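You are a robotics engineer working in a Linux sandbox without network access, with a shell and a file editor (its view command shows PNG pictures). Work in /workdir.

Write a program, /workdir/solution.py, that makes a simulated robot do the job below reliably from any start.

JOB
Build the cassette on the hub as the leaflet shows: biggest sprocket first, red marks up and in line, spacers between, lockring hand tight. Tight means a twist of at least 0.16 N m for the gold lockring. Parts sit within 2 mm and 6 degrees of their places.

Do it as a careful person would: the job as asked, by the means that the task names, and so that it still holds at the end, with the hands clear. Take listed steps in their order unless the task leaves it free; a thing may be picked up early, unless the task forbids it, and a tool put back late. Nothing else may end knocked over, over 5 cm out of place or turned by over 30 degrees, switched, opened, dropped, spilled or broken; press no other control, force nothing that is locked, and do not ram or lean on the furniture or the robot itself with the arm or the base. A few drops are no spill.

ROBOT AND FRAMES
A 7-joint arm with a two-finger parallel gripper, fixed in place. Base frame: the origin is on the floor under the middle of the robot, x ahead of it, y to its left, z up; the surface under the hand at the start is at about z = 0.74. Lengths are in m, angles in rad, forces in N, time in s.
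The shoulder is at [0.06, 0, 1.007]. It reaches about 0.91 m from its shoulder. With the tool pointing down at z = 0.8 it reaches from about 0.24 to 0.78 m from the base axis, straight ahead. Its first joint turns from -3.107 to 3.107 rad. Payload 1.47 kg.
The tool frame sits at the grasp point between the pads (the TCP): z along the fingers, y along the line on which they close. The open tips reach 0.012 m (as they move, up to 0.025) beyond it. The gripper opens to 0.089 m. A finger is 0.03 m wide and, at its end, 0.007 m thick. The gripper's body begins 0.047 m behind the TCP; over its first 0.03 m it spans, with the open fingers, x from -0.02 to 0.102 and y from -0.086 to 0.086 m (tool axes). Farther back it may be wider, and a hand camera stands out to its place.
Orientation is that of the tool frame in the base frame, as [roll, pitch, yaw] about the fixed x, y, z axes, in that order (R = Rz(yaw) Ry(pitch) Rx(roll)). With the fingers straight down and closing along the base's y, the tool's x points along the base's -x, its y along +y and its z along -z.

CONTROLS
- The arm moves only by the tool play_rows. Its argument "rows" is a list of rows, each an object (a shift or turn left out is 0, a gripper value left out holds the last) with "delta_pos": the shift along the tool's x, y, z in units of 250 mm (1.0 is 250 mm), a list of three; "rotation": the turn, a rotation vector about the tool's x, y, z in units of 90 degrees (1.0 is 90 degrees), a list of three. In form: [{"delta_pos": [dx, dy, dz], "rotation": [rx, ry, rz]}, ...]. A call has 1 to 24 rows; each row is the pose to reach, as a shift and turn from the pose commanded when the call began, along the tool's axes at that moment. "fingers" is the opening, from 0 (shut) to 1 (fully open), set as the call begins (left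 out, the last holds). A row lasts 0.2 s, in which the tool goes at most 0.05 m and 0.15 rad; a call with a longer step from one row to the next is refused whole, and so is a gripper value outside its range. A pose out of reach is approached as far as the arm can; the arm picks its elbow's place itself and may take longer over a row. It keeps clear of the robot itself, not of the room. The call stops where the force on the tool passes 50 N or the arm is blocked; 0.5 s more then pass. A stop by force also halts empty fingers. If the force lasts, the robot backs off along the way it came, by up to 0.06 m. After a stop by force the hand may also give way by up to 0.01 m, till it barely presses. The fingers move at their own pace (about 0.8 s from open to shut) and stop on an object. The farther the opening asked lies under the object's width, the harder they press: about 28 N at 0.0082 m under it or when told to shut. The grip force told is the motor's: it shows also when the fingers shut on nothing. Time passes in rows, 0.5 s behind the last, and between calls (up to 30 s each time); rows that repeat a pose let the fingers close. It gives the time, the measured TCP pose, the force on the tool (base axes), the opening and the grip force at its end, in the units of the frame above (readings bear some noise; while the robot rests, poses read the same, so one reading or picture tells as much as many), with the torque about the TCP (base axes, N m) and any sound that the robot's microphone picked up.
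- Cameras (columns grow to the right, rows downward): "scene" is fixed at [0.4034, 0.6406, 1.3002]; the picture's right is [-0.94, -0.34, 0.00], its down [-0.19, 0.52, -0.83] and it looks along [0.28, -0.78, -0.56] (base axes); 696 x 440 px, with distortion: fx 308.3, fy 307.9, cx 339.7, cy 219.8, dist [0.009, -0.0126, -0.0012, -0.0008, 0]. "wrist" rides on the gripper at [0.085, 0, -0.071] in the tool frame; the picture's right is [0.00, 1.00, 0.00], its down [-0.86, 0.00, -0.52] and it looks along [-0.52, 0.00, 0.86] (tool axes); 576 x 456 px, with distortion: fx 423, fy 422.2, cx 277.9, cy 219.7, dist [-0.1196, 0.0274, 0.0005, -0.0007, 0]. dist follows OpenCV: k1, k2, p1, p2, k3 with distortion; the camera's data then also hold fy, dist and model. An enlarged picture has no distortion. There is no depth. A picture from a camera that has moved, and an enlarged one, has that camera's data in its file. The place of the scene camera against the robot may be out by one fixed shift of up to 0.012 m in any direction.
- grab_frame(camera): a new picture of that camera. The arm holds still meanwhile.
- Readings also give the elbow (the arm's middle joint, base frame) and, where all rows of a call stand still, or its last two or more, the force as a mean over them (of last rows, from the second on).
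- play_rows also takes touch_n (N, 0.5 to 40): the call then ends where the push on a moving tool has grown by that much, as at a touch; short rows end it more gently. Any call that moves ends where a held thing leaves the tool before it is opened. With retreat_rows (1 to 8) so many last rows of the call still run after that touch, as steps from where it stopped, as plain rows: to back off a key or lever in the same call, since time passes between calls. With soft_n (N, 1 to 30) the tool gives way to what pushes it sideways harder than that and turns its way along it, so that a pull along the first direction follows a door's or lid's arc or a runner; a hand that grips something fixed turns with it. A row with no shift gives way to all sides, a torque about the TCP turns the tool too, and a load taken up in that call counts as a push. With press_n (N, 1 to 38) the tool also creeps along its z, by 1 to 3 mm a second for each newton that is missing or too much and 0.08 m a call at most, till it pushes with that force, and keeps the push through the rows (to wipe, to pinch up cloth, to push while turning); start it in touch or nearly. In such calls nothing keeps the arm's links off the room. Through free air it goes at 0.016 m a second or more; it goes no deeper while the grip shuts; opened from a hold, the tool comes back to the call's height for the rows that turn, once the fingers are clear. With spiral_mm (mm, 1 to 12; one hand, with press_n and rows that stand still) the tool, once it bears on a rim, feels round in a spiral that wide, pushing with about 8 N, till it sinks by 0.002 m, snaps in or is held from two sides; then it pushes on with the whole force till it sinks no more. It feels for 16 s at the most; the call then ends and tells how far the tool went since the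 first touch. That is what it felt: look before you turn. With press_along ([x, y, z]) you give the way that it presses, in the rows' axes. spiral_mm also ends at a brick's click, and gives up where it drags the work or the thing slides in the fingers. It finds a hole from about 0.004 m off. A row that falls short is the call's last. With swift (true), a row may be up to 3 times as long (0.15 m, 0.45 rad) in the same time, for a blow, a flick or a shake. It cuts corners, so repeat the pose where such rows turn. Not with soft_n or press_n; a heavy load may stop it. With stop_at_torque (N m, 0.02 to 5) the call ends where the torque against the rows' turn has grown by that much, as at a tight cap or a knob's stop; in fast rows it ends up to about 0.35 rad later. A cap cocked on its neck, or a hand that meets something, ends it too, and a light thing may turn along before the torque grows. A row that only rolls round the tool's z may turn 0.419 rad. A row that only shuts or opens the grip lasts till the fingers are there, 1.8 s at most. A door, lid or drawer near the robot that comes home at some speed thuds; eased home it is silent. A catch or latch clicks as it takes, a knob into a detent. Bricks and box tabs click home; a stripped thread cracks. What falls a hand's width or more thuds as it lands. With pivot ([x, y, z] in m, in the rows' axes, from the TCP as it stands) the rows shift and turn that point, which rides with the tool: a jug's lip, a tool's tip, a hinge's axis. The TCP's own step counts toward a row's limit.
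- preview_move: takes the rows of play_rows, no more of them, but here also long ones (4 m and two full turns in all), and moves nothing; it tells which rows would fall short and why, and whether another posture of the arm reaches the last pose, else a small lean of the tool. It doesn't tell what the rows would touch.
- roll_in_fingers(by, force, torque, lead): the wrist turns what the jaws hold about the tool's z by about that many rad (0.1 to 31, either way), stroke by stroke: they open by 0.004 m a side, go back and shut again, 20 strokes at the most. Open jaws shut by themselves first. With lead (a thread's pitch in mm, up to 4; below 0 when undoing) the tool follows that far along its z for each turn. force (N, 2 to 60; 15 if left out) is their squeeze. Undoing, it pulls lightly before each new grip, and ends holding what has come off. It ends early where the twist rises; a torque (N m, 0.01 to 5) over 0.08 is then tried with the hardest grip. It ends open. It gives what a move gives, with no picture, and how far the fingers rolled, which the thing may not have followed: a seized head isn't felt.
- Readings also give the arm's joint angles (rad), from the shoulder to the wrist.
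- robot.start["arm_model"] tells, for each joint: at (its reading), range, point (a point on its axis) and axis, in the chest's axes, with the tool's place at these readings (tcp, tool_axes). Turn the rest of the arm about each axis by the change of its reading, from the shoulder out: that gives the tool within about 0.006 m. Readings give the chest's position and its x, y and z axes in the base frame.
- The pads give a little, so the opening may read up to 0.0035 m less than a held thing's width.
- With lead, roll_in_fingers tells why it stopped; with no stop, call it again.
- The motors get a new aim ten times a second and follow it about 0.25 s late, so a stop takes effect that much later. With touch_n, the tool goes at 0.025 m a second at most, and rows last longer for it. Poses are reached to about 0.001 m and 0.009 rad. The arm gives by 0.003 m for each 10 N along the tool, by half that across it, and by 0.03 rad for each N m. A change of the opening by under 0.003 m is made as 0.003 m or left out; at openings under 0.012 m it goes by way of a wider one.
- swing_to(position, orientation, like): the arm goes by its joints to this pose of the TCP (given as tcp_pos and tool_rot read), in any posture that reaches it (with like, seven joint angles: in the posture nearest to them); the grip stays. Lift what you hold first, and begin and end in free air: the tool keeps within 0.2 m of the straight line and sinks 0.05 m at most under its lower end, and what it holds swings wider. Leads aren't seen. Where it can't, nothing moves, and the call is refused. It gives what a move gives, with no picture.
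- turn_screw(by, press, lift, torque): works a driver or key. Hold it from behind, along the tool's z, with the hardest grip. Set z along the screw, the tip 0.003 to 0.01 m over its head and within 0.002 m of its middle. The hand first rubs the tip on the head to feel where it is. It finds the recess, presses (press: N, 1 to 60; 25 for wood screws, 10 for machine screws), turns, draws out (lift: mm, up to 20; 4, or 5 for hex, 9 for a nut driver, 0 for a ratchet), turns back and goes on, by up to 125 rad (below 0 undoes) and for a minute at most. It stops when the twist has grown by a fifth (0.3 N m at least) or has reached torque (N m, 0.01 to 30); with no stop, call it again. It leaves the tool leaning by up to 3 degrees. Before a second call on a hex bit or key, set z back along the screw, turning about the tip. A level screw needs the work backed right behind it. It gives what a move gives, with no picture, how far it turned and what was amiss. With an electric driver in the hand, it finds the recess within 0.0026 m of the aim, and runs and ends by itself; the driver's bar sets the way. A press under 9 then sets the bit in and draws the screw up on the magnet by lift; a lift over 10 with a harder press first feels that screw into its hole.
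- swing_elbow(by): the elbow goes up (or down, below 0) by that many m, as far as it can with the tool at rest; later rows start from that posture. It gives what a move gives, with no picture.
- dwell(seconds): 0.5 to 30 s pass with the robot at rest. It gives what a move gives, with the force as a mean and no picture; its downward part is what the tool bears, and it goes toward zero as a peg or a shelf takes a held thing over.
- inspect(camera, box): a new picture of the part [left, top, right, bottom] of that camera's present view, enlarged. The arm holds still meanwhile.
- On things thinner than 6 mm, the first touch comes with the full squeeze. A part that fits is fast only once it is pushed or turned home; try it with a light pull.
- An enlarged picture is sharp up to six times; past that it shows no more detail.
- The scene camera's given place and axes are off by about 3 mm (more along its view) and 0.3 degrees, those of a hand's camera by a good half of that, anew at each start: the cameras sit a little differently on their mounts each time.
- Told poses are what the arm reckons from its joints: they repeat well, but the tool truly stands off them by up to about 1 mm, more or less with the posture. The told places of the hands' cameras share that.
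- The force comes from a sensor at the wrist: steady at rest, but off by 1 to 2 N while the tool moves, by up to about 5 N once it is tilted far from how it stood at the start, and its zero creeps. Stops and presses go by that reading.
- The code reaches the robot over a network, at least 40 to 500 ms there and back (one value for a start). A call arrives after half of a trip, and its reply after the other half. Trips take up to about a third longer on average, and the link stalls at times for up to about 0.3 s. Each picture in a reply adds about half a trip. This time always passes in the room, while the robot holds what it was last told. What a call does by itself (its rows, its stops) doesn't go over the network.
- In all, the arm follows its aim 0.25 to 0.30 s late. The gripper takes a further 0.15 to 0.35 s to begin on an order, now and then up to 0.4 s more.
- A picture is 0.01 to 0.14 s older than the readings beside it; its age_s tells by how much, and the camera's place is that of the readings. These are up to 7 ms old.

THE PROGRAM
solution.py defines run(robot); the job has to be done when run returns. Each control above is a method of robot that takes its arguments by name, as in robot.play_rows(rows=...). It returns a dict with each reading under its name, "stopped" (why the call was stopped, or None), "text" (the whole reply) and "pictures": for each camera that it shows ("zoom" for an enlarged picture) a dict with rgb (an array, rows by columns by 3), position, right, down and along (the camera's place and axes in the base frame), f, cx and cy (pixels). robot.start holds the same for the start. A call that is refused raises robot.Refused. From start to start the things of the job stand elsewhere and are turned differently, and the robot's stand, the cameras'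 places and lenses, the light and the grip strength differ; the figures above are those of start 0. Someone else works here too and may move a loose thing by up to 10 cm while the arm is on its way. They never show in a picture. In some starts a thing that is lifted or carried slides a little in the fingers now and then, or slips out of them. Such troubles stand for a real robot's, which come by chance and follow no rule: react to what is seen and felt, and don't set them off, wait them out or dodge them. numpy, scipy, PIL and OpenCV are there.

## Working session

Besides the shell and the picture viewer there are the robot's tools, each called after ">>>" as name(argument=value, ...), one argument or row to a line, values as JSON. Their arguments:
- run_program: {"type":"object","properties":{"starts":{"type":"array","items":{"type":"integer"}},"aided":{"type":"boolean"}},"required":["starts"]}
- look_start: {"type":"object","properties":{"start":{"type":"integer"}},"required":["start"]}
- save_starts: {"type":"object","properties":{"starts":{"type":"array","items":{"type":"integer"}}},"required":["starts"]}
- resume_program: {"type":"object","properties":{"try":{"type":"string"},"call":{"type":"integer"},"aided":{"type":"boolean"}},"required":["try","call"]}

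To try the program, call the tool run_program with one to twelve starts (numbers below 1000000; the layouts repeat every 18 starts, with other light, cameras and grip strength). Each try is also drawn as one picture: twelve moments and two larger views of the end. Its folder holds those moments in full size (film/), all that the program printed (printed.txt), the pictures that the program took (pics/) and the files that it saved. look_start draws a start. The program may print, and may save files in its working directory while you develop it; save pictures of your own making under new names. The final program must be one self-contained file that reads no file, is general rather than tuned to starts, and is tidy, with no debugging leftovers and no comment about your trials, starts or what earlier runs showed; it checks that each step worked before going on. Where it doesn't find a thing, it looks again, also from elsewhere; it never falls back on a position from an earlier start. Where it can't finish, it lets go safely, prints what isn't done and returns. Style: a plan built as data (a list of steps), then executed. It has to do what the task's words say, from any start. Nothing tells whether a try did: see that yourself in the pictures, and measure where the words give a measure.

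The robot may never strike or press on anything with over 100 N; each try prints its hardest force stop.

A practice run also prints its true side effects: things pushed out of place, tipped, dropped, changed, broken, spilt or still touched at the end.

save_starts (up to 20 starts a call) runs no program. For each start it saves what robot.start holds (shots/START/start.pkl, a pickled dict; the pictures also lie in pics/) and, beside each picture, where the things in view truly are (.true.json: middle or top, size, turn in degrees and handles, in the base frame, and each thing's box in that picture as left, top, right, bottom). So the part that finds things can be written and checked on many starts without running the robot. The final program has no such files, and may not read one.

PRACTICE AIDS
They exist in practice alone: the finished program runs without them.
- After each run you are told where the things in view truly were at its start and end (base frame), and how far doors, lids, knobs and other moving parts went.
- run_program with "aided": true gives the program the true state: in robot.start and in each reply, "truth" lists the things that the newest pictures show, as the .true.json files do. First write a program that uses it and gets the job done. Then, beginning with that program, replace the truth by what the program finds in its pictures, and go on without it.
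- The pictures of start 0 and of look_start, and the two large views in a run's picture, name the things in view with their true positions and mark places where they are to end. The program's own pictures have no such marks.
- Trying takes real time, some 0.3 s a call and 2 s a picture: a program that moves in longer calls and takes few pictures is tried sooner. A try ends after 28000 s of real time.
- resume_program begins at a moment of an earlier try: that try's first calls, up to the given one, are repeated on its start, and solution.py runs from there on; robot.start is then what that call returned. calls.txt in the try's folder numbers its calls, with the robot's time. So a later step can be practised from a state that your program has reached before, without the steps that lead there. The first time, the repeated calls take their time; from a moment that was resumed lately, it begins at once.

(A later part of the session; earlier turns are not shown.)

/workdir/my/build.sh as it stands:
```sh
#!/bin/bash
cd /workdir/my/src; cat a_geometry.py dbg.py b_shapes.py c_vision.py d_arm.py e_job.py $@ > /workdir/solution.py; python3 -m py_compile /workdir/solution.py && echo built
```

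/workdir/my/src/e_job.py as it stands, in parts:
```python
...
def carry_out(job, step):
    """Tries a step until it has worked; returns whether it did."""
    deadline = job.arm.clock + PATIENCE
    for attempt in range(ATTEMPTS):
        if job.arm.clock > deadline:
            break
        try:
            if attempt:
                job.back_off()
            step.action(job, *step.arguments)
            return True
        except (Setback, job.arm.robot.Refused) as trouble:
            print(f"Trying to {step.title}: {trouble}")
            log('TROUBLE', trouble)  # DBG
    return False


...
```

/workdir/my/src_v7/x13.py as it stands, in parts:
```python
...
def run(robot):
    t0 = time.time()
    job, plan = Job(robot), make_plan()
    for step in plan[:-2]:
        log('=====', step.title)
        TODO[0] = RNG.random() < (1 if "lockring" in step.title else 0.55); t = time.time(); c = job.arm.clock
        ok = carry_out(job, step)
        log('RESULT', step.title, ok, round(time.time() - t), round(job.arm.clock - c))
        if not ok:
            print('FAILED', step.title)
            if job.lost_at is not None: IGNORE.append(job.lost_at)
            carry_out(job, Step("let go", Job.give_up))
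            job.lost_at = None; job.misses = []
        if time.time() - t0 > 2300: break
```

```bash
cd /workdir && grep -v "mean force" runs/077_start6011/log.txt | cut -c1-180 | head -70
```

```text
===== lockring
TROUBLE
  looking at [612. 218. 771.] 616.4
   locate lockring [672.18 219.55 748.39] yaw -0.0 tilt [0.16 0.27] share 0.00 True shift [ 0.18 -0.45  0.39] level 0.85
   locate lockring [672.18 219.55 748.39] yaw -0.0 tilt [0.16 0.27] share 0.00 True shift [ 0.18 -0.45  0.39] level 0.85
   locate lockring [787. 220. 748.] yaw 0.0 tilt [0. 0.] share 0.00 True shift [0. 0. 0.] level 0.00
   locate lockring [729.29 319.49 747.8 ] yaw -0.0 tilt [0.11 0.02] share 0.00 True shift [-0.21 -0.1  -0.2 ] level 0.00
   locate lockring [615.04 319.78 747.65] yaw -0.0 tilt [-0.32 -0.1 ] share 0.00 True shift [ 0.54  0.19 -0.35] level 0.00
   locate lockring [556.92 220.46 748.39] yaw -0.0 tilt [-0.17 -0.11] share 0.00 False shift [-0.08  0.46  0.39] level 0.00
   locate lockring [656.46 103.43 750.09] yaw -0.0 tilt [0.07 0.05] share 0.79 True shift [ 41.96 -16.98   2.09] level 0.00
  grip: cost 0.2 wrists -140 -92 lean 0 gap 21.6 hublean -0 slant 0.0
  above t 660.7 p [656.2 103.6 822. ] err [-0.26  0.17  0.18  1.38 -0.8  -3.99] F [0.0, 0.2, 0.3] T [-0.03, -0.01, 0.02] w 0.0507 g 0.1 q [ 0.9  -2.03]
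   locate lockring [656.7  102.95 750.59] yaw -0.0 tilt [0.32 0.07] share 0.87 False shift [ 0.24 -0.48  0.5 ] level 0.00
  grip: cost 0.3 wrists -140 -92 lean 0 gap 22.1 hublean -0 slant 0.1
  down 0.0 t 667.5 p [656.9 102.8 767.9] err [ 0.2  -0.15  0.04  1.38 -0.8  -4.99] F [0.1, 0.3, 0.3] T [-0.05, 0.01, 0.02] w 0.0507 g 0.2 q [ 0.83 -2.  ]
  grip t 668.9 p [656.9 103.  768. ] err [ 0.2   0.05  0.14  1.38 -0.8  -2.99] F [-0.2, 0.1, 0.7] T [0.01, -0.03, 0.02] w 0.0394 g 24.8 q [ 0.83 -2.  ]
  weight 0.50 of 0.40
  awkward? strain 0.0 lean -0 roll 0 overhang 7.1
  sight t 674.5 p [690.2 283.  917.4] err [ 0.11  0.43  0.34 -0.84 -4.1  -0.37] F [0.0, 0.0, 0.0] T [0.0, -0.01, 0.01] w 0.0394 g 25.5 q [ 0.74 -1.45]
   hub [665.8  326.33 859.53] yaw -134.9 tilt [0.03 0.01] share 0.87 moved [0.13 0.14 0.38]
   locate lockring [690.56 282.68 900.34] yaw -30.1 tilt [-0.21  0.09] share 0.76 False shift [ 0.57 -0.02  0.54] level 0.00
  over t 679.1 p [664.7 326.5 906. ] err [-0.64  0.17  0.1   1.96  0.55  0.61] F [-0.1, 0.2, 0.1] T [-0.03, -0.02, 0.01] w 0.0394 g 24.9 q [ 0.74 -1.37]
   locate lockring [665.15 326.37 889.02] yaw -30.0 tilt [0.04 0.05] share 0.77 False shift [ 0.05 -0.05 -0.09] level 0.00
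  hover t 682.6 p [665.6 326.1 894.3] err [ 0.28 -0.25  0.31  0.3  -1.06  0.61] F [-0.2, 0.1, 0.1] T [-0.02, -0.04, 0.01] w 0.0394 g 24.7 q [ 0.74 -1.36]
  off axis [ 0.3  -0.25 17.81]
   note: ["stopped in row 3: the force on the tool changed by as much as was asked; the commanded pose now lies on the row's line, as far along as the tool got"]
  on rim 7.9 t 685.9 p [665.2 326.9 884.4] err [-0.15  0.38  0.   -2.05 -1.44  4.61] F [-0.3, -0.2, 1.3] T [0.01, 0.01, 0.02] w 0.0394 g 25.2 q [ 0.73 -1.01]
  level t 706.8 p [653.2 332.  912.4] err [ 0.29 -0.16  0.37 -3.54 -0.76  3.83] F [-1.0, -1.8, 0.4] T [0.04, 0.04, 0.34] w 0.0542 g 0.1 q [-1.04  2.39]
[1.564, 1.077, -1.037, 1.705, -1.154, 0.702, 2.388]
   locate lockring [665.43 326.61 867.  ] yaw -49.8 tilt [0.28 0.4 ] share 0.81 False shift [-0.24 -0.07 -0.43] level 0.00
  level grip t 716.2 p [653.  332.4 877.4] err [ 0.33  0.31  0.8  -3.63 -0.73  2.83] F [-1.1, -1.9, 0.9] T [0.04, 0.03, 0.34] w 0.0386 g 25.0 q [-1.    2.44]
  rolled t 723.7 p [649.8 333.7 953.2] err [-0.58  0.63  0.26 -0.4   3.43 -1.57] F [-0.7, -1.6, 0.0] T [0.09, -0.01, 0.26] w 0.0386 g 25.0 q [-0.72 -1.01]
[1.332, 0.675, -0.717, 1.714, -1.22, 0.782, -1.009]
  lowered 27.9 t 730.5 p [650.4 332.7 882.5] err [ 0.02 -0.37  0.3   0.68  1.89 -1.63] F [-0.8, -1.4, 0.1] T [0.09, 0.0, 0.25] w 0.0386 g 25.0 q [-0.71 -0.87]
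TROUBLE the lockring lay face down
  looking at [665.8  326.33 859.53] 750.2
   locate lockring [666.04 326.07 874.06] yaw -0.0 tilt [-0.17 -0.42] share 0.62 True shift [ 0.25 -0.27 14.53] level 0.00
===== screw
  stroke 0.0 2.2999999999999994
   locate lockring [666.48 326.42 873.57] yaw -0.0 tilt [0.17 0.  ] share 0.94 True shift [ 0.69  0.08 -0.46] level 0.00
  ring at 14.04
  regrip t 768.9 p [665.2 326.6 893.8] err [-0.6   0.27  0.48 -0.38  0.14  1.89] F [-2.1, 0.3, 0.9] T [0.05, 0.07, 0.0] w 0.0386 g 25.0 q [ 0.92 -2.02]
  turned 3.00 twist 0.02 t 774.5 p [666.5 327.1 893.3] err [ 0.7   0.77  0.79  3.31 -1.72 -2.11] F [1.3, 3.4, 0.6] T [0.15, -0.06, 0.04] w 0.0386 g 25.1 q [0.59 0.89]
  turned 4.60 twist -0.03 t 778.0 p [666.5 326.1 893. ] err [ 0.7  -0.23  0.76  2.08 -4.19 -2.12] F [-0.3, 1.1, 3.0] T [-0.04, 0.02, -0.01] w 0.0386 g 25.2 q [0.35 2.42]
  held -0.02
   locate lockring [666.47 326.35 872.83] yaw -0.0 tilt [0.15 0.01] share 0.95 True shift [-0.02 -0.07 -0.73] level 0.00
  ring at 13.31
  regrip t 792.7 p [665.5 326.7 893.1] err [-0.3   0.37  0.52  2.7  -3.11 -1.11] F [1.7, 1.9, 0.7] T [0.07, 0.0, 0.0] w 0.0394 g 25.0 q [ 0.94 -2.01]
  turned 7.60 twist -0.03 t 798.2 p [666.2 326.2 892.4] err [ 0.4  -0.13  0.62 -0.79 -0.86 -1.12] F [0.1, 0.5, 0.7] T [0.0, 0.01, -0.01] w 0.0394 g 24.6 q [0.57 0.89]
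  turned 9.20 twist 0.02 t 801.8 p [665.7 326.4 892.2] err [-0.1   0.07  0.69  1.8  -1.05 -6.12] F [0.1, 0.7, 3.3] T [0.01, -0.04, 0.04] w 0.0394 g 24.9 q [0.32 2.41]
  held 0.02
   locate lockring [666.47 326.47 871.9 ] yaw -0.0 tilt [0.13 0.02] share 0.92 True shift [ 0.    0.12 -0.94] level 0.00
  ring at 12.37
  regrip t 816.2 p [665.7 326.5 891.7] err [-0.1   0.17  0.05 -0.46 -3.02  3.89] F [-0.9, -1.3, 0.8] T [-0.03, -0.02, 0.02] w 0.0394 g 24.7 q [ 0.96 -2.01]
  turned 12.20 twist 0.02 t 821.7 p [666.  326.7 891.3] err [ 0.2   0.37  0.46 -0.4   0.08  1.89] F [0.2, -0.2, 0.5] T [-0.01, 0.01, 0.03] w 0.0394 g 24.9 q [0.58 0.89]
  turned 13.80 twist -0.01 t 825.2 p [666.  326.5 891.1] err [ 0.2   0.17  0.53  0.09  0.4  -0.11] F [-0.1, 0.2, 0.4] T [-0.01, -0.01, 0.0] w 0.0394 g 24.8 q [0.34 2.41]
  held -0.01
   locate lockring [666.35 326.46 871.1 ] yaw -0.0 tilt [0.2  0.02] share 0.95 True shift [-0.11 -0.   -0.8 ] level 0.00
  ring at 11.57
  regrip t 842.1 p [666.4 326.3 890.9] err [-0.2  -0.03  0.05  0.56 -0.2   1.89] F [-0.5, -1.1, 0.9] T [-0.05, 0.03, 0.01] w 0.0394 g 25.0 q [ 0.93 -2.02]
  turned 16.80 twist 0.00 t 847.6 p [665.7 326.9 890.5] err [-0.1   0.57  0.46  0.61  4.98  3.89] F [-2.4, 0.7, 0.7] T [0.01, 0.03, 0.01] w 0.0394 g 25.1 q [0.59 0.89]
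  turned 18.40 twist 0.03 t 851.1 p [666.2 327.3 890.5] err [ 0.4   0.97  0.73  2.08  0.11 -1.11] F [1.3, 2.9, 0.3] T [0.09, -0.06, 0.04] w 0.0394 g 25.0 q [0.35 2.42]
  held 0.03
   locate lockring [666.27 326.37 870.48] yaw 0.0 tilt [ 0.18 -0.01] share 0.92 True shift [-0.08 -0.1  -0.61] level 0.00
  ring at 10.95
  regrip t 866.5 p [665.9 326.8 890.1] err [ 0.1   0.47 -0.13  3.72 -0.28  1.88] F [1.1, 1.1, 0.8] T [0.02, 0.01, 0.02] w 0.0394 g 25.1 q [ 0.95 -2.01]
  turned 21.40 twist 0.00 t 872.0 p [666.1 326.3 889.7] err [ 0.3  -0.03  0.28 -2.38 -3.59 -3.12] F [-0.1, 0.4, 2.9] T [0.02, -0.01, 0.01] w 0.0394 g 25.0 q [0.57 0.89]
  turned 23.00 twist 0.03 t 875.5 p [665.8 326.5 889.5] err [ 0.    0.17  0.35 -1.11  3.96  0.88] F [0.2, 0.8, 3.0] T [-0.02, -0.03, 0.04] w 0.0394 g 24.6 q [0.33 2.41]
  held 0.03
   locate lockring [666.44 326.45 869.63] yaw 0.0 tilt [ 0.19 -0.  ] share 0.95 True shift [ 0.18  0.08 -0.85] level 0.00
```

```bash
cd /workdir && for s in 6008 6005; do sed -n '/===== screw/,$p' runs/076_start$s/log.txt | grep -v "mean force\|ring at" | sed 's/ q \[.*//; s/ yaw.*share/ share/; s/True shift.*//' | cut -c1-190 > /tmp/l; head -9 /tmp/l; echo ...; tail -21 /tmp/l; done
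```

```text
===== screw the lockring tight
  stroke 27.0 0.7999999999999998
   locate lockring [772.02 291.34 873.29] share 0.98 
  regrip t 589.0 p [771.8 290.  895.6] err [ 0.72 -0.18  0.22 -0.49 -3.25 -0.11] F [3.7, 0.3, 0.3] T [-0.15, 0.11, 0.05] w 0.0389 g 26.4
  turned 1.60 twist -0.24 t 592.4 p [770.3 291.8 895.2] err [-0.1  -0.04  0.39 -3.64 -0.34  1.88] F [0.8, -0.4, 2.3] T [-0.18, 0.19, -0.15] w 0.0389 g 26.8
  held -0.07
   locate lockring [772.12 291.11 873.07] share 0.95 
  regrip t 601.5 p [771.5 290.6 894.9] err [ 0.42  0.42 -0.26  1.83 -0.17 -1.21] F [1.4, 0.7, 0.7] T [-0.13, 0.24, 0.08] w 0.0392 g 27.6
  turned 3.20 twist -0.14 t 605.0 p [771.1 292.2 894.6] err [ 0.7   0.36  0.01 -0.22 -1.83 -1.21] F [3.8, 0.2, -0.2] T [-0.17, 0.09, -0.07] w 0.0392 g 28.0
...
  turned 3.20 twist -0.21 t 870.9 p [770.2 292.4 889.9] err [-0.2   0.56  0.73  3.03 -1.05  7.15] F [3.7, 2.5, 2.0] T [-0.19, 0.18, -0.12] w 0.0392 g 27.6
  held -0.01
   locate lockring [772.27 291.14 867.38] share 0.96 
  regrip t 881.2 p [771.  289.9 889.6] err [-0.08  0.3   0.13 -0.55  4.63  0.6 ] F [0.0, 1.7, 0.3] T [-0.19, 0.3, 0.11] w 0.0389 g 26.7
   note: ['stopped in row 9: the torque grew by the amount asked; the commanded pose is now the measured one']
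   not arrived [ -0.3   -0.24   0.4    5.28   1.73 615.05] stopped in row 9: the torque grew by the amount asked; the commanded pose is now the measured one
  turned 4.19 twist -0.40 t 883.6 p [770.1 291.6 889.3] err [0. 0. 0. 0. 0. 0.] F [0.8, 2.6, -0.2] T [-0.13, 0.21, -0.32] w 0.0389 g 26.7
  turned 4.29 twist 0.09 t 885.3 p [770.  291.9 889.3] err [-0.3   0.69  0.31 -2.64 -5.09 21.36] F [2.1, 4.1, -0.2] T [-0.12, 0.2, 0.17] w 0.0389 g 26.5
  turned 4.39 twist 0.17 t 886.5 p [770.6 291.8 889.3] err [ 0.3   0.46  0.33 -1.33 -6.78 23.27] F [2.7, 4.2, 0.0] T [-0.19, 0.18, 0.25] w 0.0392 g 28.2
  turned 4.49 twist 0.03 t 887.8 p [772.6 291.7 889.6] err [  2.3    0.24   0.64  -0.46 -10.76  15.27] F [8.1, 4.6, -0.5] T [-0.05, 0.06, 0.1] w 0.0392 g 27.8
  turned 4.59 twist -0.10 t 889.0 p [772.4 291.3 889.7] err [ 2.08 -0.29  0.76 -2.3  -4.41 15.27] F [5.7, 3.6, -0.3] T [-0.13, 0.05, -0.03] w 0.0389 g 26.5
  turned 4.69 twist 0.03 t 890.3 p [770.6 291.4 889.7] err [ 0.25 -0.31  0.78 -4.43 -3.65 16.36] F [3.3, 1.9, 1.8] T [-0.21, 0.27, 0.1] w 0.0389 g 26.5
  turned 4.79 twist -0.21 t 892.0 p [768.5 293.4 892.4] err [-1.89  1.57  3.49 -5.28  0.27 12.46] F [-2.4, 1.4, 4.7] T [-0.25, 0.35, -0.14] w 0.0367 g 24.7
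TROUBLE the fingers aren't on the lockring
   not arrived [-3.29  3.47  4.1  -1.02  8.26 11.93] None
  stroke 27.0 0.7999999999999998
   locate lockring [771.74 291.21 867.18] share 0.98 
  regrip t 907.4 p [771.7 289.7 889.6] err [ 0.62 -0.48  0.16 -3.08 -7.01 -5.38] F [3.7, 0.7, -0.1] T [-0.16, 0.18, 0.08] w 0.0389 g 27.3
  turned 0.10 twist 0.29 t 909.1 p [770.9 288.9 889.6] err [-0.07 -1.33  0.48 -5.59 -3.72  2.53] F [1.5, -0.8, 0.5] T [-0.3, 0.19, 0.37] w 0.0389 g 28.0
  held 0.32
===== take the hand away
===== screw the lockring tight
  stroke 27.0 0.7999999999999998
   locate lockring [772.4  291.28 873.59] share 0.97 
  regrip t 636.1 p [771.8 290.5 894.8] err [-0.05  0.28  0.1  -0.42 -0.4   1.6 ] F [0.7, -0.6, 0.2] T [0.1, -0.03, 0.0] w 0.0393 g 20.2
  turned 1.60 twist 0.02 t 639.7 p [771.2 292.  894.7] err [ 0.03  0.11 -0.41 -1.02 -5.84 -3.4 ] F [2.4, 0.7, -0.1] T [0.06, -0.06, 0.03] w 0.0393 g 20.3
  held 0.03
   locate lockring [772.48 291.17 873.72] share 0.95 
  regrip t 648.6 p [772.  289.7 896.5] err [ 0.15 -0.52  0.69 -1.42 -2.88 -0.76] F [2.0, -0.9, 0.4] T [0.05, -0.13, -0.04] w 0.0387 g 19.8
  turned 3.20 twist 0.04 t 652.1 p [770.6 291.8 895.9] err [-0.57 -0.09  0.66 -2.   -1.05 -0.85] F [-0.6, -1.8, 2.6] T [0.06, 0.0, 0.01] w 0.0387 g 20.3
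...
  turned 36.80 twist -0.01 t 929.5 p [770.4 292.  889.6] err [-0.77  0.11  0.1   0.58  0.01  0.14] F [-0.3, -2.2, 0.9] T [0.07, 0.07, 0.01] w 0.0387 g 19.8
  held 0.01
   locate lockring [772.54 291.12 867.45] share 0.95 
  regrip t 938.4 p [771.8 290.5 889.7] err [-0.05  0.28 -0.37 -0.09  0.43 -2.94] F [0.6, -0.8, 0.0] T [0.11, -0.02, 0.01] w 0.0393 g 19.9
   note: ['stopped in row 8: the torque grew by the amount asked; the commanded pose is now the measured one']
   not arrived [  2.23  -0.19   0.3   -1.03 -10.97 734.59] stopped in row 8: the torque grew by the amount asked; the commanded pose is now the measured one
  turned 37.67 twist -0.11 t 940.7 p [773.4 291.7 889.8] err [0. 0. 0. 0. 0. 0.] F [2.8, 1.0, 0.3] T [0.14, -0.05, -0.1] w 0.0393 g 20.3
  turned 37.77 twist 0.01 t 942.4 p [772.7 291.2 889.7] err [ 1.6   0.09  0.09  3.12 -7.24  7.73] F [7.1, 3.1, 0.4] T [0.11, -0.18, 0.02] w 0.0393 g 20.6
  turned 37.87 twist 0.14 t 943.8 p [771.1 290.7 889.6] err [ 0.02 -0.53  0.01  0.1  -4.79 16.73] F [4.0, 0.8, 0.1] T [0.11, -0.03, 0.15] w 0.0387 g 19.4
  turned 37.97 twist 0.11 t 945.2 p [769.7 290.9 889.8] err [-1.37 -0.46  0.22 -1.49  2.19 20.28] F [1.2, 1.4, 0.5] T [-0.05, -0.05, 0.12] w 0.0393 g 20.1
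  turned 38.07 twist 0.08 t 946.5 p [768.7 291.7 892.7] err [-2.37  0.22  3.14 -1.19  3.33 13.28] F [-2.6, -0.6, 3.4] T [0.02, 0.14, 0.09] w 0.0372 g 16.3
   not arrived [-2.99  0.3   4.16  4.91  4.48 22.07] None
  turned 38.17 twist 0.22 t 948.4 p [768.1 291.9 893.7] err [-2.99  0.3   4.16  4.91  4.48 22.07] F [-4.4, -1.7, 5.2] T [0.14, 0.22, 0.22] w 0.0363 g 18.7
TROUBLE the fingers aren't on the lockring
   not arrived [-3.09  0.1   0.4   9.27  8.82 23.86] None
  stroke 27.0 0.7999999999999998
   locate lockring [772.43 291.29 867.62] share 0.96 
  regrip t 962.9 p [771.2 290.1 890.2] err [-0.65 -0.12  0.13 -0.46  7.49  0.31] F [-1.3, -0.2, 0.3] T [0.09, 0.03, 0.03] w 0.0387 g 19.7
  turned 0.10 twist 0.30 t 964.7 p [771.3 290.7 890.2] err [-0.44  0.43  0.44  0.32  5.46  7.4 ] F [0.6, 2.0, 1.9] T [0.11, -0.01, 0.3] w 0.0387 g 19.6
  held 0.29
===== take the hand away
```

```bash
cd /workdir/my && rm -rf src_v8 && cp -r src src_v8 && sed -i 's/else 0.55)/else 0.45)/; s/> 2300/> 1900/' src/x13.py && ./build.sh x13.py; sed -i 's/^            print(f"Trying to {step.title}: {trouble}")/            pass/' ../solution.py
```

```text
built
```

>>> run_program(
  starts=[4032,4033,4035,4040],
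)

```text
start 4032: the program ran to its end; ended at 1068 s after 503 calls; force stops 0; side effects: none; picture: runs/078_start4032/film.png
truly, at the start (base frame, m): twenty-one tooth sprocket middle [0.326, 0.022, 0.777], turned -108.0 degrees; blue spacer middle [0.298, -0.326, 0.771], turned -85.0 degrees; nineteen tooth sprocket middle [0.32, -0.092, 0.777], turned -105.0 degrees; blue spacer middle [0.304, -0.389, 0.771], turned -85.0 degrees; seventeen tooth sprocket middle [0.316, -0.194, 0.777], turned -69.0 degrees; blue spacer middle [0.31, -0.453, 0.771], turned -85.0 degrees; sixteen tooth sprocket middle [0.438, 0.022, 0.777], turned -120.0 degrees; blue spacer middle [0.362, -0.32, 0.771], turned -85.0 degrees; fifteen tooth sprocket middle [0.426, -0.078, 0.777], turned -84.0 degrees; blue spacer middle [0.368, -0.383, 0.771], turned -85.0 degrees; fourteen tooth sprocket middle [0.418, -0.18, 0.777], turned -75.0 degrees; blue spacer middle [0.374, -0.447, 0.771], turned -85.0 degrees; thirteen tooth sprocket middle [0.532, 0.012, 0.777], turned -113.0 degrees; blue spacer middle [0.426, -0.314, 0.771], turned -85.0 degrees; twelve tooth sprocket middle [0.522, -0.084, 0.777], turned -122.0 degrees; blue spacer middle [0.432, -0.377, 0.771], turned -85.0 degrees
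truly, at the end (base frame, m): twenty-one tooth sprocket middle [0.552, -0.34, 0.825], turned -90.0 degrees; blue spacer middle [0.298, -0.325, 0.771], turned -85.0 degrees; nineteen tooth sprocket middle [0.552, -0.34, 0.829], turned -89.0 degrees; blue spacer middle [0.552, -0.341, 0.848], turned -30.0 degrees; seventeen tooth sprocket middle [0.552, -0.34, 0.833], turned -90.0 degrees; blue spacer middle [0.31, -0.453, 0.771], turned -85.0 degrees; sixteen tooth sprocket middle [0.552, -0.34, 0.837], turned -89.0 degrees; fifteen tooth sprocket middle [0.552, -0.34, 0.842], turned -90.0 degrees; fourteen tooth sprocket middle [0.552, -0.34, 0.846], turned -90.0 degrees; thirteen tooth sprocket middle [0.532, 0.012, 0.777], turned -113.0 degrees; twelve tooth sprocket middle [0.522, -0.084, 0.777], turned -122.0 degrees; eleven tooth sprocket middle [0.512, -0.177, 0.777], turned -107.0 degrees; gold lockring middle [0.438, -0.442, 0.756], turned -85.0 degrees; spacer board middle [0.368, -0.383, 0.757], turned -85.0 degrees; white parts box lid flap middle [0.432, -0.507, 0.741], turned to 0.0 degrees (shut 90.0, open 0.0); white parts box right lid wing middle [0.536, -0.589, 0.741], turned to 0.0 degrees (shut 90.0, open 0.0)
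truly, parts that move: white parts box lid flap turns from 90 (shut) to 0 (open) degrees: 0 at the start, 0 to 0 on the way, 0 at the end; white parts box right lid wing turns from 90 (shut) to 0 (open) degrees: 0 at the start, 0 to 0 on the way, 0 at the end

start 4033: the program ran to its end; ended at 1426 s after 336 calls; force stops 0; side effects: none; picture: runs/078_start4033/film.png
truly, at the start (base frame, m): twenty-one tooth sprocket middle [0.183, 0.34, 0.777], turned -61.0 degrees; blue spacer middle [0.4, 0.101, 0.771], turned -43.0 degrees; nineteen tooth sprocket middle [0.262, 0.258, 0.777], turned -58.0 degrees; blue spacer middle [0.447, 0.058, 0.771], turned -43.0 degrees; seventeen tooth sprocket middle [0.334, 0.186, 0.777], turned -22.0 degrees; blue spacer middle [0.494, 0.015, 0.771], turned -43.0 degrees; sixteen tooth sprocket middle [0.259, 0.422, 0.777], turned -72.0 degrees; blue spacer middle [0.443, 0.149, 0.771], turned -43.0 degrees; fifteen tooth sprocket middle [0.324, 0.345, 0.777], turned -37.0 degrees; blue spacer middle [0.491, 0.105, 0.771], turned -43.0 degrees; fourteen tooth sprocket middle [0.393, 0.27, 0.777], turned -28.0 degrees; blue spacer middle [0.538, 0.062, 0.771], turned -43.0 degrees; thirteen tooth sprocket middle [0.33, 0.484, 0.777], turned -66.0 degrees; blue spacer middle [0.487, 0.196, 0.771], turned -43.0 degrees; twelve tooth sprocket middle [0.393, 0.412, 0.777], turned -75.0 degrees; blue spacer middle [0.534, 0.152, 0.771], turned -43.0 degrees
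truly, at the end (base frame, m): twenty-one tooth sprocket middle [0.182, 0.339, 0.777], turned -1.0 degrees; nineteen tooth sprocket middle [0.694, -0.018, 0.744], turned 132.0 degrees; blue spacer middle [0.447, 0.054, 0.771], turned -41.0 degrees; seventeen tooth sprocket middle [0.334, 0.186, 0.777], turned -22.0 degrees; blue spacer middle [0.494, 0.012, 0.771], turned -41.0 degrees; sixteen tooth sprocket middle [0.259, 0.422, 0.777], turned -72.0 degrees; blue spacer middle [0.441, 0.145, 0.771], turned -41.0 degrees; fifteen tooth sprocket middle [0.324, 0.345, 0.777], turned -37.0 degrees; blue spacer middle [0.489, 0.102, 0.771], turned -41.0 degrees; fourteen tooth sprocket middle [0.393, 0.27, 0.777], turned -28.0 degrees; thirteen tooth sprocket middle [0.33, 0.484, 0.777], turned -66.0 degrees; blue spacer middle [0.487, 0.189, 0.767], turned -15.0 degrees; twelve tooth sprocket middle [0.393, 0.412, 0.777], turned -75.0 degrees; blue spacer middle [0.595, 0.256, 0.825], turned -163.0 degrees; eleven tooth sprocket middle [0.456, 0.341, 0.777], turned -60.0 degrees; orange filler cap middle [0.281, 0.549, 0.746], turned -45.0 degrees
FAILED put on the 21-tooth sprocket
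FAILED put on the 19-tooth sprocket

start 4035: the program ran to its end; ended at 1231 s after 528 calls; force stops 0; side effects: cs ring board tipped; cs ring board on the floor; cs spacer on the floor; cs spacer on the floor; cs spacer on the floor; cs spacer on the floor; picture: runs/078_start4035/film.png
truly, at the start (base frame, m): twenty-one tooth sprocket middle [0.366, 0.298, 0.777], turned -61.0 degrees; blue spacer middle [0.595, 0.083, 0.771], turned -44.0 degrees; nineteen tooth sprocket middle [0.444, 0.215, 0.777], turned -59.0 degrees; blue spacer middle [0.642, 0.039, 0.771], turned -44.0 degrees; seventeen tooth sprocket middle [0.515, 0.142, 0.777], turned -23.0 degrees; blue spacer middle [0.688, -0.006, 0.771], turned -44.0 degrees; sixteen tooth sprocket middle [0.444, 0.379, 0.777], turned -73.0 degrees; blue spacer middle [0.64, 0.129, 0.771], turned -44.0 degrees; fifteen tooth sprocket middle [0.508, 0.302, 0.777], turned -38.0 degrees; blue spacer middle [0.686, 0.085, 0.771], turned -44.0 degrees; fourteen tooth sprocket middle [0.576, 0.226, 0.777], turned -29.0 degrees; blue spacer middle [0.732, 0.041, 0.771], turned -44.0 degrees; thirteen tooth sprocket middle [0.515, 0.44, 0.777], turned -66.0 degrees; blue spacer middle [0.684, 0.175, 0.771], turned -44.0 degrees; twelve tooth sprocket middle [0.578, 0.367, 0.777], turned -76.0 degrees; blue spacer middle [0.73, 0.131, 0.771], turned -44.0 degrees
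truly, at the end (base frame, m): twenty-one tooth sprocket middle [0.772, 0.221, 0.825], turned -45.0 degrees; nineteen tooth sprocket middle [0.772, 0.221, 0.829], turned -45.0 degrees; seventeen tooth sprocket middle [0.772, 0.221, 0.833], turned -45.0 degrees; sixteen tooth sprocket middle [0.931, 0.169, 0.741], turned -89.0 degrees; fifteen tooth sprocket middle [0.772, 0.221, 0.838], turned -44.0 degrees; blue spacer middle [0.772, 0.221, 0.835], turned 83.0 degrees; fourteen tooth sprocket middle [0.576, 0.226, 0.777], turned -29.0 degrees; thirteen tooth sprocket middle [0.516, 0.44, 0.777], turned -67.0 degrees; twelve tooth sprocket middle [0.581, 0.366, 0.779], turned -77.0 degrees; eleven tooth sprocket middle [0.639, 0.295, 0.777], turned -60.0 degrees; gold lockring middle [0.741, 0.064, 0.746], turned -124.0 degrees; leaflet middle [0.873, 0.414, 0.873], turned -44.0 degrees; white parts box lid flap middle [0.805, 0.018, 0.741], turned to 0.0 degrees (shut 90.0, open 0.0); sprocket board middle [0.509, 0.294, 0.76], turned -45.0 degrees; white parts box right lid wing middle [0.937, 0.034, 0.741], turned to 0.0 degrees (shut 90.0, open 0.0); white parts box lid middle [0.865, -0.042, 0.741], turned to -0.0 degrees (shut 90.0, open 0.0)
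truly, parts that move: white parts box lid flap turns from 90 (shut) to 0 (open) degrees: 0 at the start, 0 to 0 on the way, 0 at the end; white parts box right lid wing turns from 90 (shut) to 0 (open) degrees: 0 at the start, 0 to 0 on the way, 0 at the end; white parts box lid turns from 90 (shut) to 0 (open) degrees: -0 at the start, -0 to -0 on the way, -0 at the end
FAILED put on the 16-tooth sprocket

start 4040: the program ran to its end; ended at 1653 s after 749 calls; force stops 0; side effects: none; picture: runs/078_start4040/film.png
truly, at the start (base frame, m): twenty-one tooth sprocket middle [0.308, 0.054, 0.777], turned -105.0 degrees; blue spacer middle [0.321, -0.272, 0.771], turned -88.0 degrees; nineteen tooth sprocket middle [0.308, -0.06, 0.777], turned -102.0 degrees; blue spacer middle [0.323, -0.336, 0.771], turned -88.0 degrees; seventeen tooth sprocket middle [0.309, -0.162, 0.777], turned -66.0 degrees; blue spacer middle [0.325, -0.4, 0.771], turned -88.0 degrees; sixteen tooth sprocket middle [0.42, 0.059, 0.777], turned -117.0 degrees; blue spacer middle [0.385, -0.27, 0.771], turned -88.0 degrees; fifteen tooth sprocket middle [0.413, -0.041, 0.777], turned -81.0 degrees; blue spacer middle [0.387, -0.334, 0.771], turned -88.0 degrees; fourteen tooth sprocket middle [0.41, -0.143, 0.777], turned -72.0 degrees; blue spacer middle [0.389, -0.397, 0.771], turned -88.0 degrees; thirteen tooth sprocket middle [0.514, 0.054, 0.777], turned -110.0 degrees; blue spacer middle [0.449, -0.267, 0.771], turned -88.0 degrees; twelve tooth sprocket middle [0.509, -0.042, 0.777], turned -119.0 degrees; blue spacer middle [0.451, -0.331, 0.771], turned -88.0 degrees
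truly, at the end (base frame, m): twenty-one tooth sprocket middle [0.552, -0.29, 0.825], turned -90.0 degrees; nineteen tooth sprocket middle [0.552, -0.29, 0.829], turned -89.0 degrees; blue spacer middle [0.553, -0.291, 0.852], turned -30.0 degrees; seventeen tooth sprocket middle [0.552, -0.29, 0.833], turned -89.0 degrees; blue spacer middle [0.319, -0.401, 0.771], turned -150.0 degrees; sixteen tooth sprocket middle [0.552, -0.29, 0.837], turned -91.0 degrees; fifteen tooth sprocket middle [0.552, -0.29, 0.842], turned -90.0 degrees; fourteen tooth sprocket middle [0.552, -0.29, 0.846], turned -90.0 degrees; thirteen tooth sprocket middle [0.552, -0.29, 0.85], turned -90.0 degrees; twelve tooth sprocket middle [0.552, -0.29, 0.854], turned -90.0 degrees; eleven tooth sprocket middle [0.552, -0.29, 0.856], turned -90.0 degrees; gold lockring middle [0.446, -0.399, 0.756], turned -88.0 degrees; spacer board middle [0.381, -0.333, 0.757], turned -88.0 degrees; white parts box lid flap middle [0.432, -0.457, 0.741], turned to 0.0 degrees (shut 90.0, open 0.0); white parts box right lid wing middle [0.536, -0.539, 0.741], turned to 0.0 degrees (shut 90.0, open 0.0); chain carton middle [0.632, -0.543, 0.75], turned -87.0 degrees
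truly, parts that move: white parts box lid flap turns from 90 (shut) to 0 (open) degrees: 0 at the start, 0 to 0 on the way, 0 at the end; white parts box right lid wing turns from 90 (shut) to 0 (open) degrees: 0 at the start, 0 to 0 on the way, 0 at the end
FAILED put on spacer 8
```

```bash
cd /workdir && my/dl2.sh 078_start4032 078_start4033 078_start4035 078_start4040 | grep -v "^RESULT.*True [0-9][0-9] [0-9][0-9]$" | cut -c1-200
```

```text
## 078_start4032
RESULT find the hub True 6 7
   drop@[325  20 874] !injected
     L (320,31,775 t-18,25 s0.89) (320,31,775 t-19,25 s0.95) c9.8 w64 l27 gap30.8 down-0.4
RESULT put on the 21-tooth sprocket True 115 91
   drop@[ 534 -371  905] !injected
     L L L (425,-453,760 t-17,-18 s0.81) (425,-454,760 t-17,-18 s0.80) c23.4 w-91 l22 gap2.8 down-0.8
RESULT put on spacer 1 True 561 181
   drop@[ 453 -287  912] !injected
     L (493,-278,746 t-6,1 s0.81 unmarked) (493,-278,747 t-7,2 s0.98 unmarked) c22.4 w-14 l38 gap4.0 down6.4 !hing above the 19-tooth sprocket
     L (493,-278,746 t-5,1 s0.92 unmarked) (493,-278,747 t-7,2 s0.98 unmarked) (493,-278,747 t-7,2 s0.98 unmarked) c0 w17 l38 gapBORE down-0.1 PUTBACK !procket has to be gripped afresh
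     (319,-93,806 t0,0 s0.64 unmarked) (320,-92,778 t0,0 s0.98 unmarked) c0.5 w-64 l0 gap27.5 down-0.2 ! 19-tooth sprocket lay face down
     L (555,-344,855 t20,-27 s0.94) (555,-344,855 t20,-27 s0.91) c3.5 w16 l0 gap75.1 down-0.2 PUTBACK !procket has to be gripped afresh
     (319,-93,807 t1,0 s0.91) (321,-93,777 t-0,0 s0.99) c0.2 w-126 l0 gap20.1 down0.0
RESULT put on the 19-tooth sprocket True 468 306
   drop@[ 525 -387   905] !injected
     L (459,-454,755 t33,-19 s0.73) (459,-454,755 t33,-20 s0.71) c7.0 w-19 l0 gap8.0 down-0.3 PUTBACK ! spacer has to be gripped afresh
     (426,-313,802 t0,1 s0.94) (426,-312,772 t0,-0 s0.70) c1.2 w-136 l0 gap10.8 down0.2
RESULT put on spacer 2 True 238 130
   drop@[ 432 -303  911] !injected
     L (492,-307,746 t-4,-0 s0.83) (491,-307,746 t-7,-0 s0.95) c29.4 w-21 l38 gap2.2 down-0.0
   drop@[ 435  -215  911] !injected
     L (434,-256,746 t-0,-2 s0.78) (434,-257,747 t-0,-6 s0.77) c4.2 w74 l10 gap18.0 down0.3
RESULT put on spacer 6 True 126 36
## 078_start4033
RESULT find the hub True 5 7
   drop@[508 237 910] !injected
     L (520,263,747 t-6,-1 s0.90 unmarked) (520,263,747 t-8,-1 s0.95 unmarked) c40.2 w-153 l0 gap2.1 down5.7 !hing above the 21-tooth sprocket
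     L (519,263,750 t-5,-0 s0.79 unmarked) (519,263,747 t-7,-1 s0.97 unmarked) c49.2 w-119 l10 gap-3.5 down9.5 !hing above the 21-tooth sprocket
     L (519,264,746 t-5,-2 s0.85 unmarked) (520,264,747 t-7,-2 s0.97 unmarked) (520,264,747 t-7,-2 s0.97 unmarked) c0 w10 l38 gapBORE down0.1 PUTBACK !tooth sprocket isn't in the hand
     L L L L (510,254,749 t-6,9 s0.81 unmarked) (509,253,751 t-7,10 s0.89 unmarked) c42.4 w98 l49 gap0.3 down4.3 !tooth sprocket isn't in the hand
     L (506,255,749 t-6,9 s0.86 unmarked) (507,254,750 t-6,9 s0.89 unmarked) (507,254,750 t-6,9 s0.89 unmarked) c0 w60 l38 gapBORE down-0.1 !tooth sprocket isn't in the hand
     L (506,253,752 t-6,10 s0.90 unmarked) (506,253,750 t-6,10 s0.93 unmarked) (506,253,750 t-6,10 s0.93 unmarked) c0 w-120 l10 gapBORE down0.9 !tooth sprocket isn't in the hand
     L (506,250,749 t0,-0 s0.68 unmarked) (507,250,751 t1,1 s0.96 unmarked) (507,250,751 t1,1 s0.96 unmarked) c0 w49 l38 gapBORE down0.1 PUTBACK !procket has to be gripped afresh
RESULT put on the 21-tooth sprocket False 1214 467
   drop@[584  208 912 ] !injected
     L L L L L L !e 19-tooth sprocket wasn't found
     L L L L L L !e 19-tooth sprocket wasn't found
     L L L L L L !e 19-tooth sprocket wasn't found
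     L L L L L L !e 19-tooth sprocket wasn't found
RESULT put on the 19-tooth sprocket False 4394 825
## 078_start4035
RESULT find the hub True 6 7
   drop@[710 198 911] !injected
     L (701,167,765 t34,-18 s0.85) (701,167,765 t35,-18 s0.75) c42.9 w45 l38 gap4.5 down-0.0 PUTBACK ! spacer has to be gripped afresh
     (685,86,802 t-0,0 s0.81) (685,86,772 t-0,-0 s0.81) c3.6 w-38 l16 gap8.3 down-0.4
RESULT put on spacer 3 True 168 126
   drop@[445 378 912] !injected
     L (518,370,752 t0,0 s0.98 unmarked) (518,370,752 t0,-0 s1.00 unmarked) c26.6 w-91 l22 gap1.1 down-0.1 !it slipped out of the fingers
     L (518,372,752 t0,-0 s0.98 unmarked) (518,372,752 t0,-0 s0.99 unmarked) (518,372,752 t0,-0 s0.99 unmarked) c0 w-121 l27 gapBORE down3.3 !tooth sprocket isn't in the hand
     L (519,372,752 t0,0 s0.97 unmarked) (519,372,752 t0,0 s0.99 unmarked) c46.3 w-91 l22 gap1.2 down0.3 !it slipped out of the fingers
     L (520,374,751 t1,0 s0.97 unmarked) (521,375,752 t0,0 s0.99 unmarked) c53.1 w-148 l16 gap-7.2 down24.9 !hing above the 16-tooth sprocket
     L (520,374,751 t1,-0 s0.97 unmarked) (520,375,752 t0,-0 s0.99 unmarked) c53.8 w-91 l22 gap2.0 down0.2 PUTBACK !procket has to be gripped afresh
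     (442,378,807 t-0,0 s0.92 unmarked) (443,379,777 t0,0 s0.99 unmarked) c2.5 w-43 l16 gap20.8 down-0.3 ! 16-tooth sprocket lay face down
     L (773,216,856 t13,-32 s0.87) (774,216,855 t13,-32 s0.98) c35.1 w49 l22 gap61.8 down-0.1 !tooth sprocket isn't in the hand
RESULT put on the 16-tooth sprocket False 318 306
    !it slipped out of the fingers
     L (638,132,776 t0,-1 s0.62) (638,132,775 t5,-5 s0.66) c3.2 w57 l10 gap8.4 down16.3 !s met something above the spacer
     L (640,128,781 t16,-18 s0.49) (638,129,780 t12,-19 s0.49) c13.2 w62 l10 gap8.0 down10.4 !s met something above the spacer
     L (639,128,779 t21,-19 s0.56) (639,129,780 t20,-19 s0.67) c17.6 w13 l0 gap9.2 down-0.6 !the spacer isn't in the hand
     !it slipped out of the fingers
     L (651,132,769 t41,5 s0.50) (649,133,768 t12,22 s0.40) c51.3 w-17 l0 gap0.6 down-0.1 !the spacer isn't in the hand
     L L L L (762,228,856 t-42,9 s0.51) (771,223,848 t16,10 s0.44) c38.2 w-62 l27 gap56.3 down8.7 !s met something above the spacer
RESULT put on spacer 4 True 854 371
    !ooth sprocket isn't where it was
     L (498,313,772 t-18,36 s0.79) (498,313,773 t-19,36 s0.93) c23.4 w83 l49 gap13.0 down-0.3 !it slipped out of the fingers
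     L (508,317,772 t7,38 s0.83) (509,318,772 t7,38 s0.95) c20.9 w-39 l10 gap13.0 down0.1 PUTBACK !procket has to be gripped afresh
     (505,301,806 t1,-0 s0.94) (506,302,777 t0,0 s0.96) c3.5 w58 l16 gap23.8 down0.5
RESULT put on the 15-tooth sprocket True 436 243
## 078_start4040
   drop@[ 419  -251  911] !injected
     L (495,-298,765 t-20,-1 s0.96 unmarked) (495,-298,765 t-21,-1 s0.74 unmarked) c20.1 w-43 l38 gap5.5 down-0.6 ! 17-tooth sprocket lay face down
     L (547,-290,857 t-30,0 s0.93) (547,-290,857 t-30,0 s0.92) c6.8 w-30 l27 gap73.5 down-0.0
RESULT put on the 17-tooth sprocket True 240 205
   drop@[ 489 -319  912] !injected
     L (507,-388,741 t0,0 s0.91) (507,-388,743 t0,0 s0.85) c6.5 w99 l0 gap10.5 down0.8
   drop@[ 435 -335  911] !injected
     L (500,-265,747 t-2,-1 s0.74) (500,-265,748 t-15,0 s0.67) c33.2 w-11 l49 gap1.4 down4.0 PUTBACK ! spacer has to be gripped afresh
     (381,-335,802 t0,-0 s0.95) (382,-334,773 t-0,-0 s0.76) c4.0 w-48 l0 gap7.2 down-0.6
RESULT put on spacer 4 True 226 149
   drop@[ 533 -320  903] !injected
     L (549,-295,856 t-20,-22 s0.95) (549,-295,856 t-20,-22 s0.93) c2.6 w98 l0 gap75.0 down-0.3
RESULT put on the 15-tooth sprocket True 130 88
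RESULT put on the 13-tooth sprocket True 122 40
   drop@[ 423 -368  912] !injected
     L (479,-369,751 t24,0 s0.87) (478,-370,751 t23,1 s0.81) (478,-370,751 t23,1 s0.81) c0 w-81 l27 gapBORE down4.0 !the spacer isn't in the hand
     L (476,-366,751 t27,1 s0.84) (475,-367,752 t26,1 s0.79) c58.9 w-31 l16 gap-3.9 down15.8 !s met something above the spacer
     L (476,-366,751 t27,1 s0.83) (475,-366,752 t27,1 s0.78) (475,-366,752 t27,1 s0.78) c0 w-31 l16 gapBORE down3.0 !the spacer isn't in the hand
     L (476,-372,751 t25,1 s0.82) (476,-372,752 t26,1 s0.81) c62.8 w-82 l16 gap-6.7 down27.1 !s met something above the spacer
     L (476,-372,750 t25,1 s0.84) (476,-371,752 t26,1 s0.83) (476,-371,752 t26,1 s0.83) c0 w-82 l22 gapBORE down3.4 !the spacer isn't in the hand
     L (472,-368,751 t-0,1 s0.82) (471,-368,753 t0,-0 s0.86) c44.7 w-142 l27 gap-1.7 down7.1 !s met something above the spacer
     L (472,-368,755 t0,0 s0.90) (471,-368,753 t0,0 s0.75) (471,-368,753 t0,0 s0.75) c0 w-72 l27 gapBORE down2.3 PUTBACK ! spacer has to be gripped afresh
RESULT put on spacer 8 False 337 373
   drop@[ 518 -252  912] !injected
     L (449,-226,748 t-1,15 s0.96 unmarked) (449,-227,748 t-1,15 s0.96 unmarked) c4.2 w-124 l10 gap9.5 down-0.4 ! 11-tooth sprocket lay face down
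     L (544,-290,859 t-9,0 s0.91) (544,-290,860 t-9,0 s0.75) c3.5 w140 l0 gap77.9 down-0.3 PUTBACK !procket has to be gripped afresh
     (503,-137,808 t-0,-0 s0.97) (504,-137,778 t-0,0 s0.96) c0.9 w47 l0 gap17.5 down0.2
RESULT put on the 11-tooth sprocket True 568 244
```

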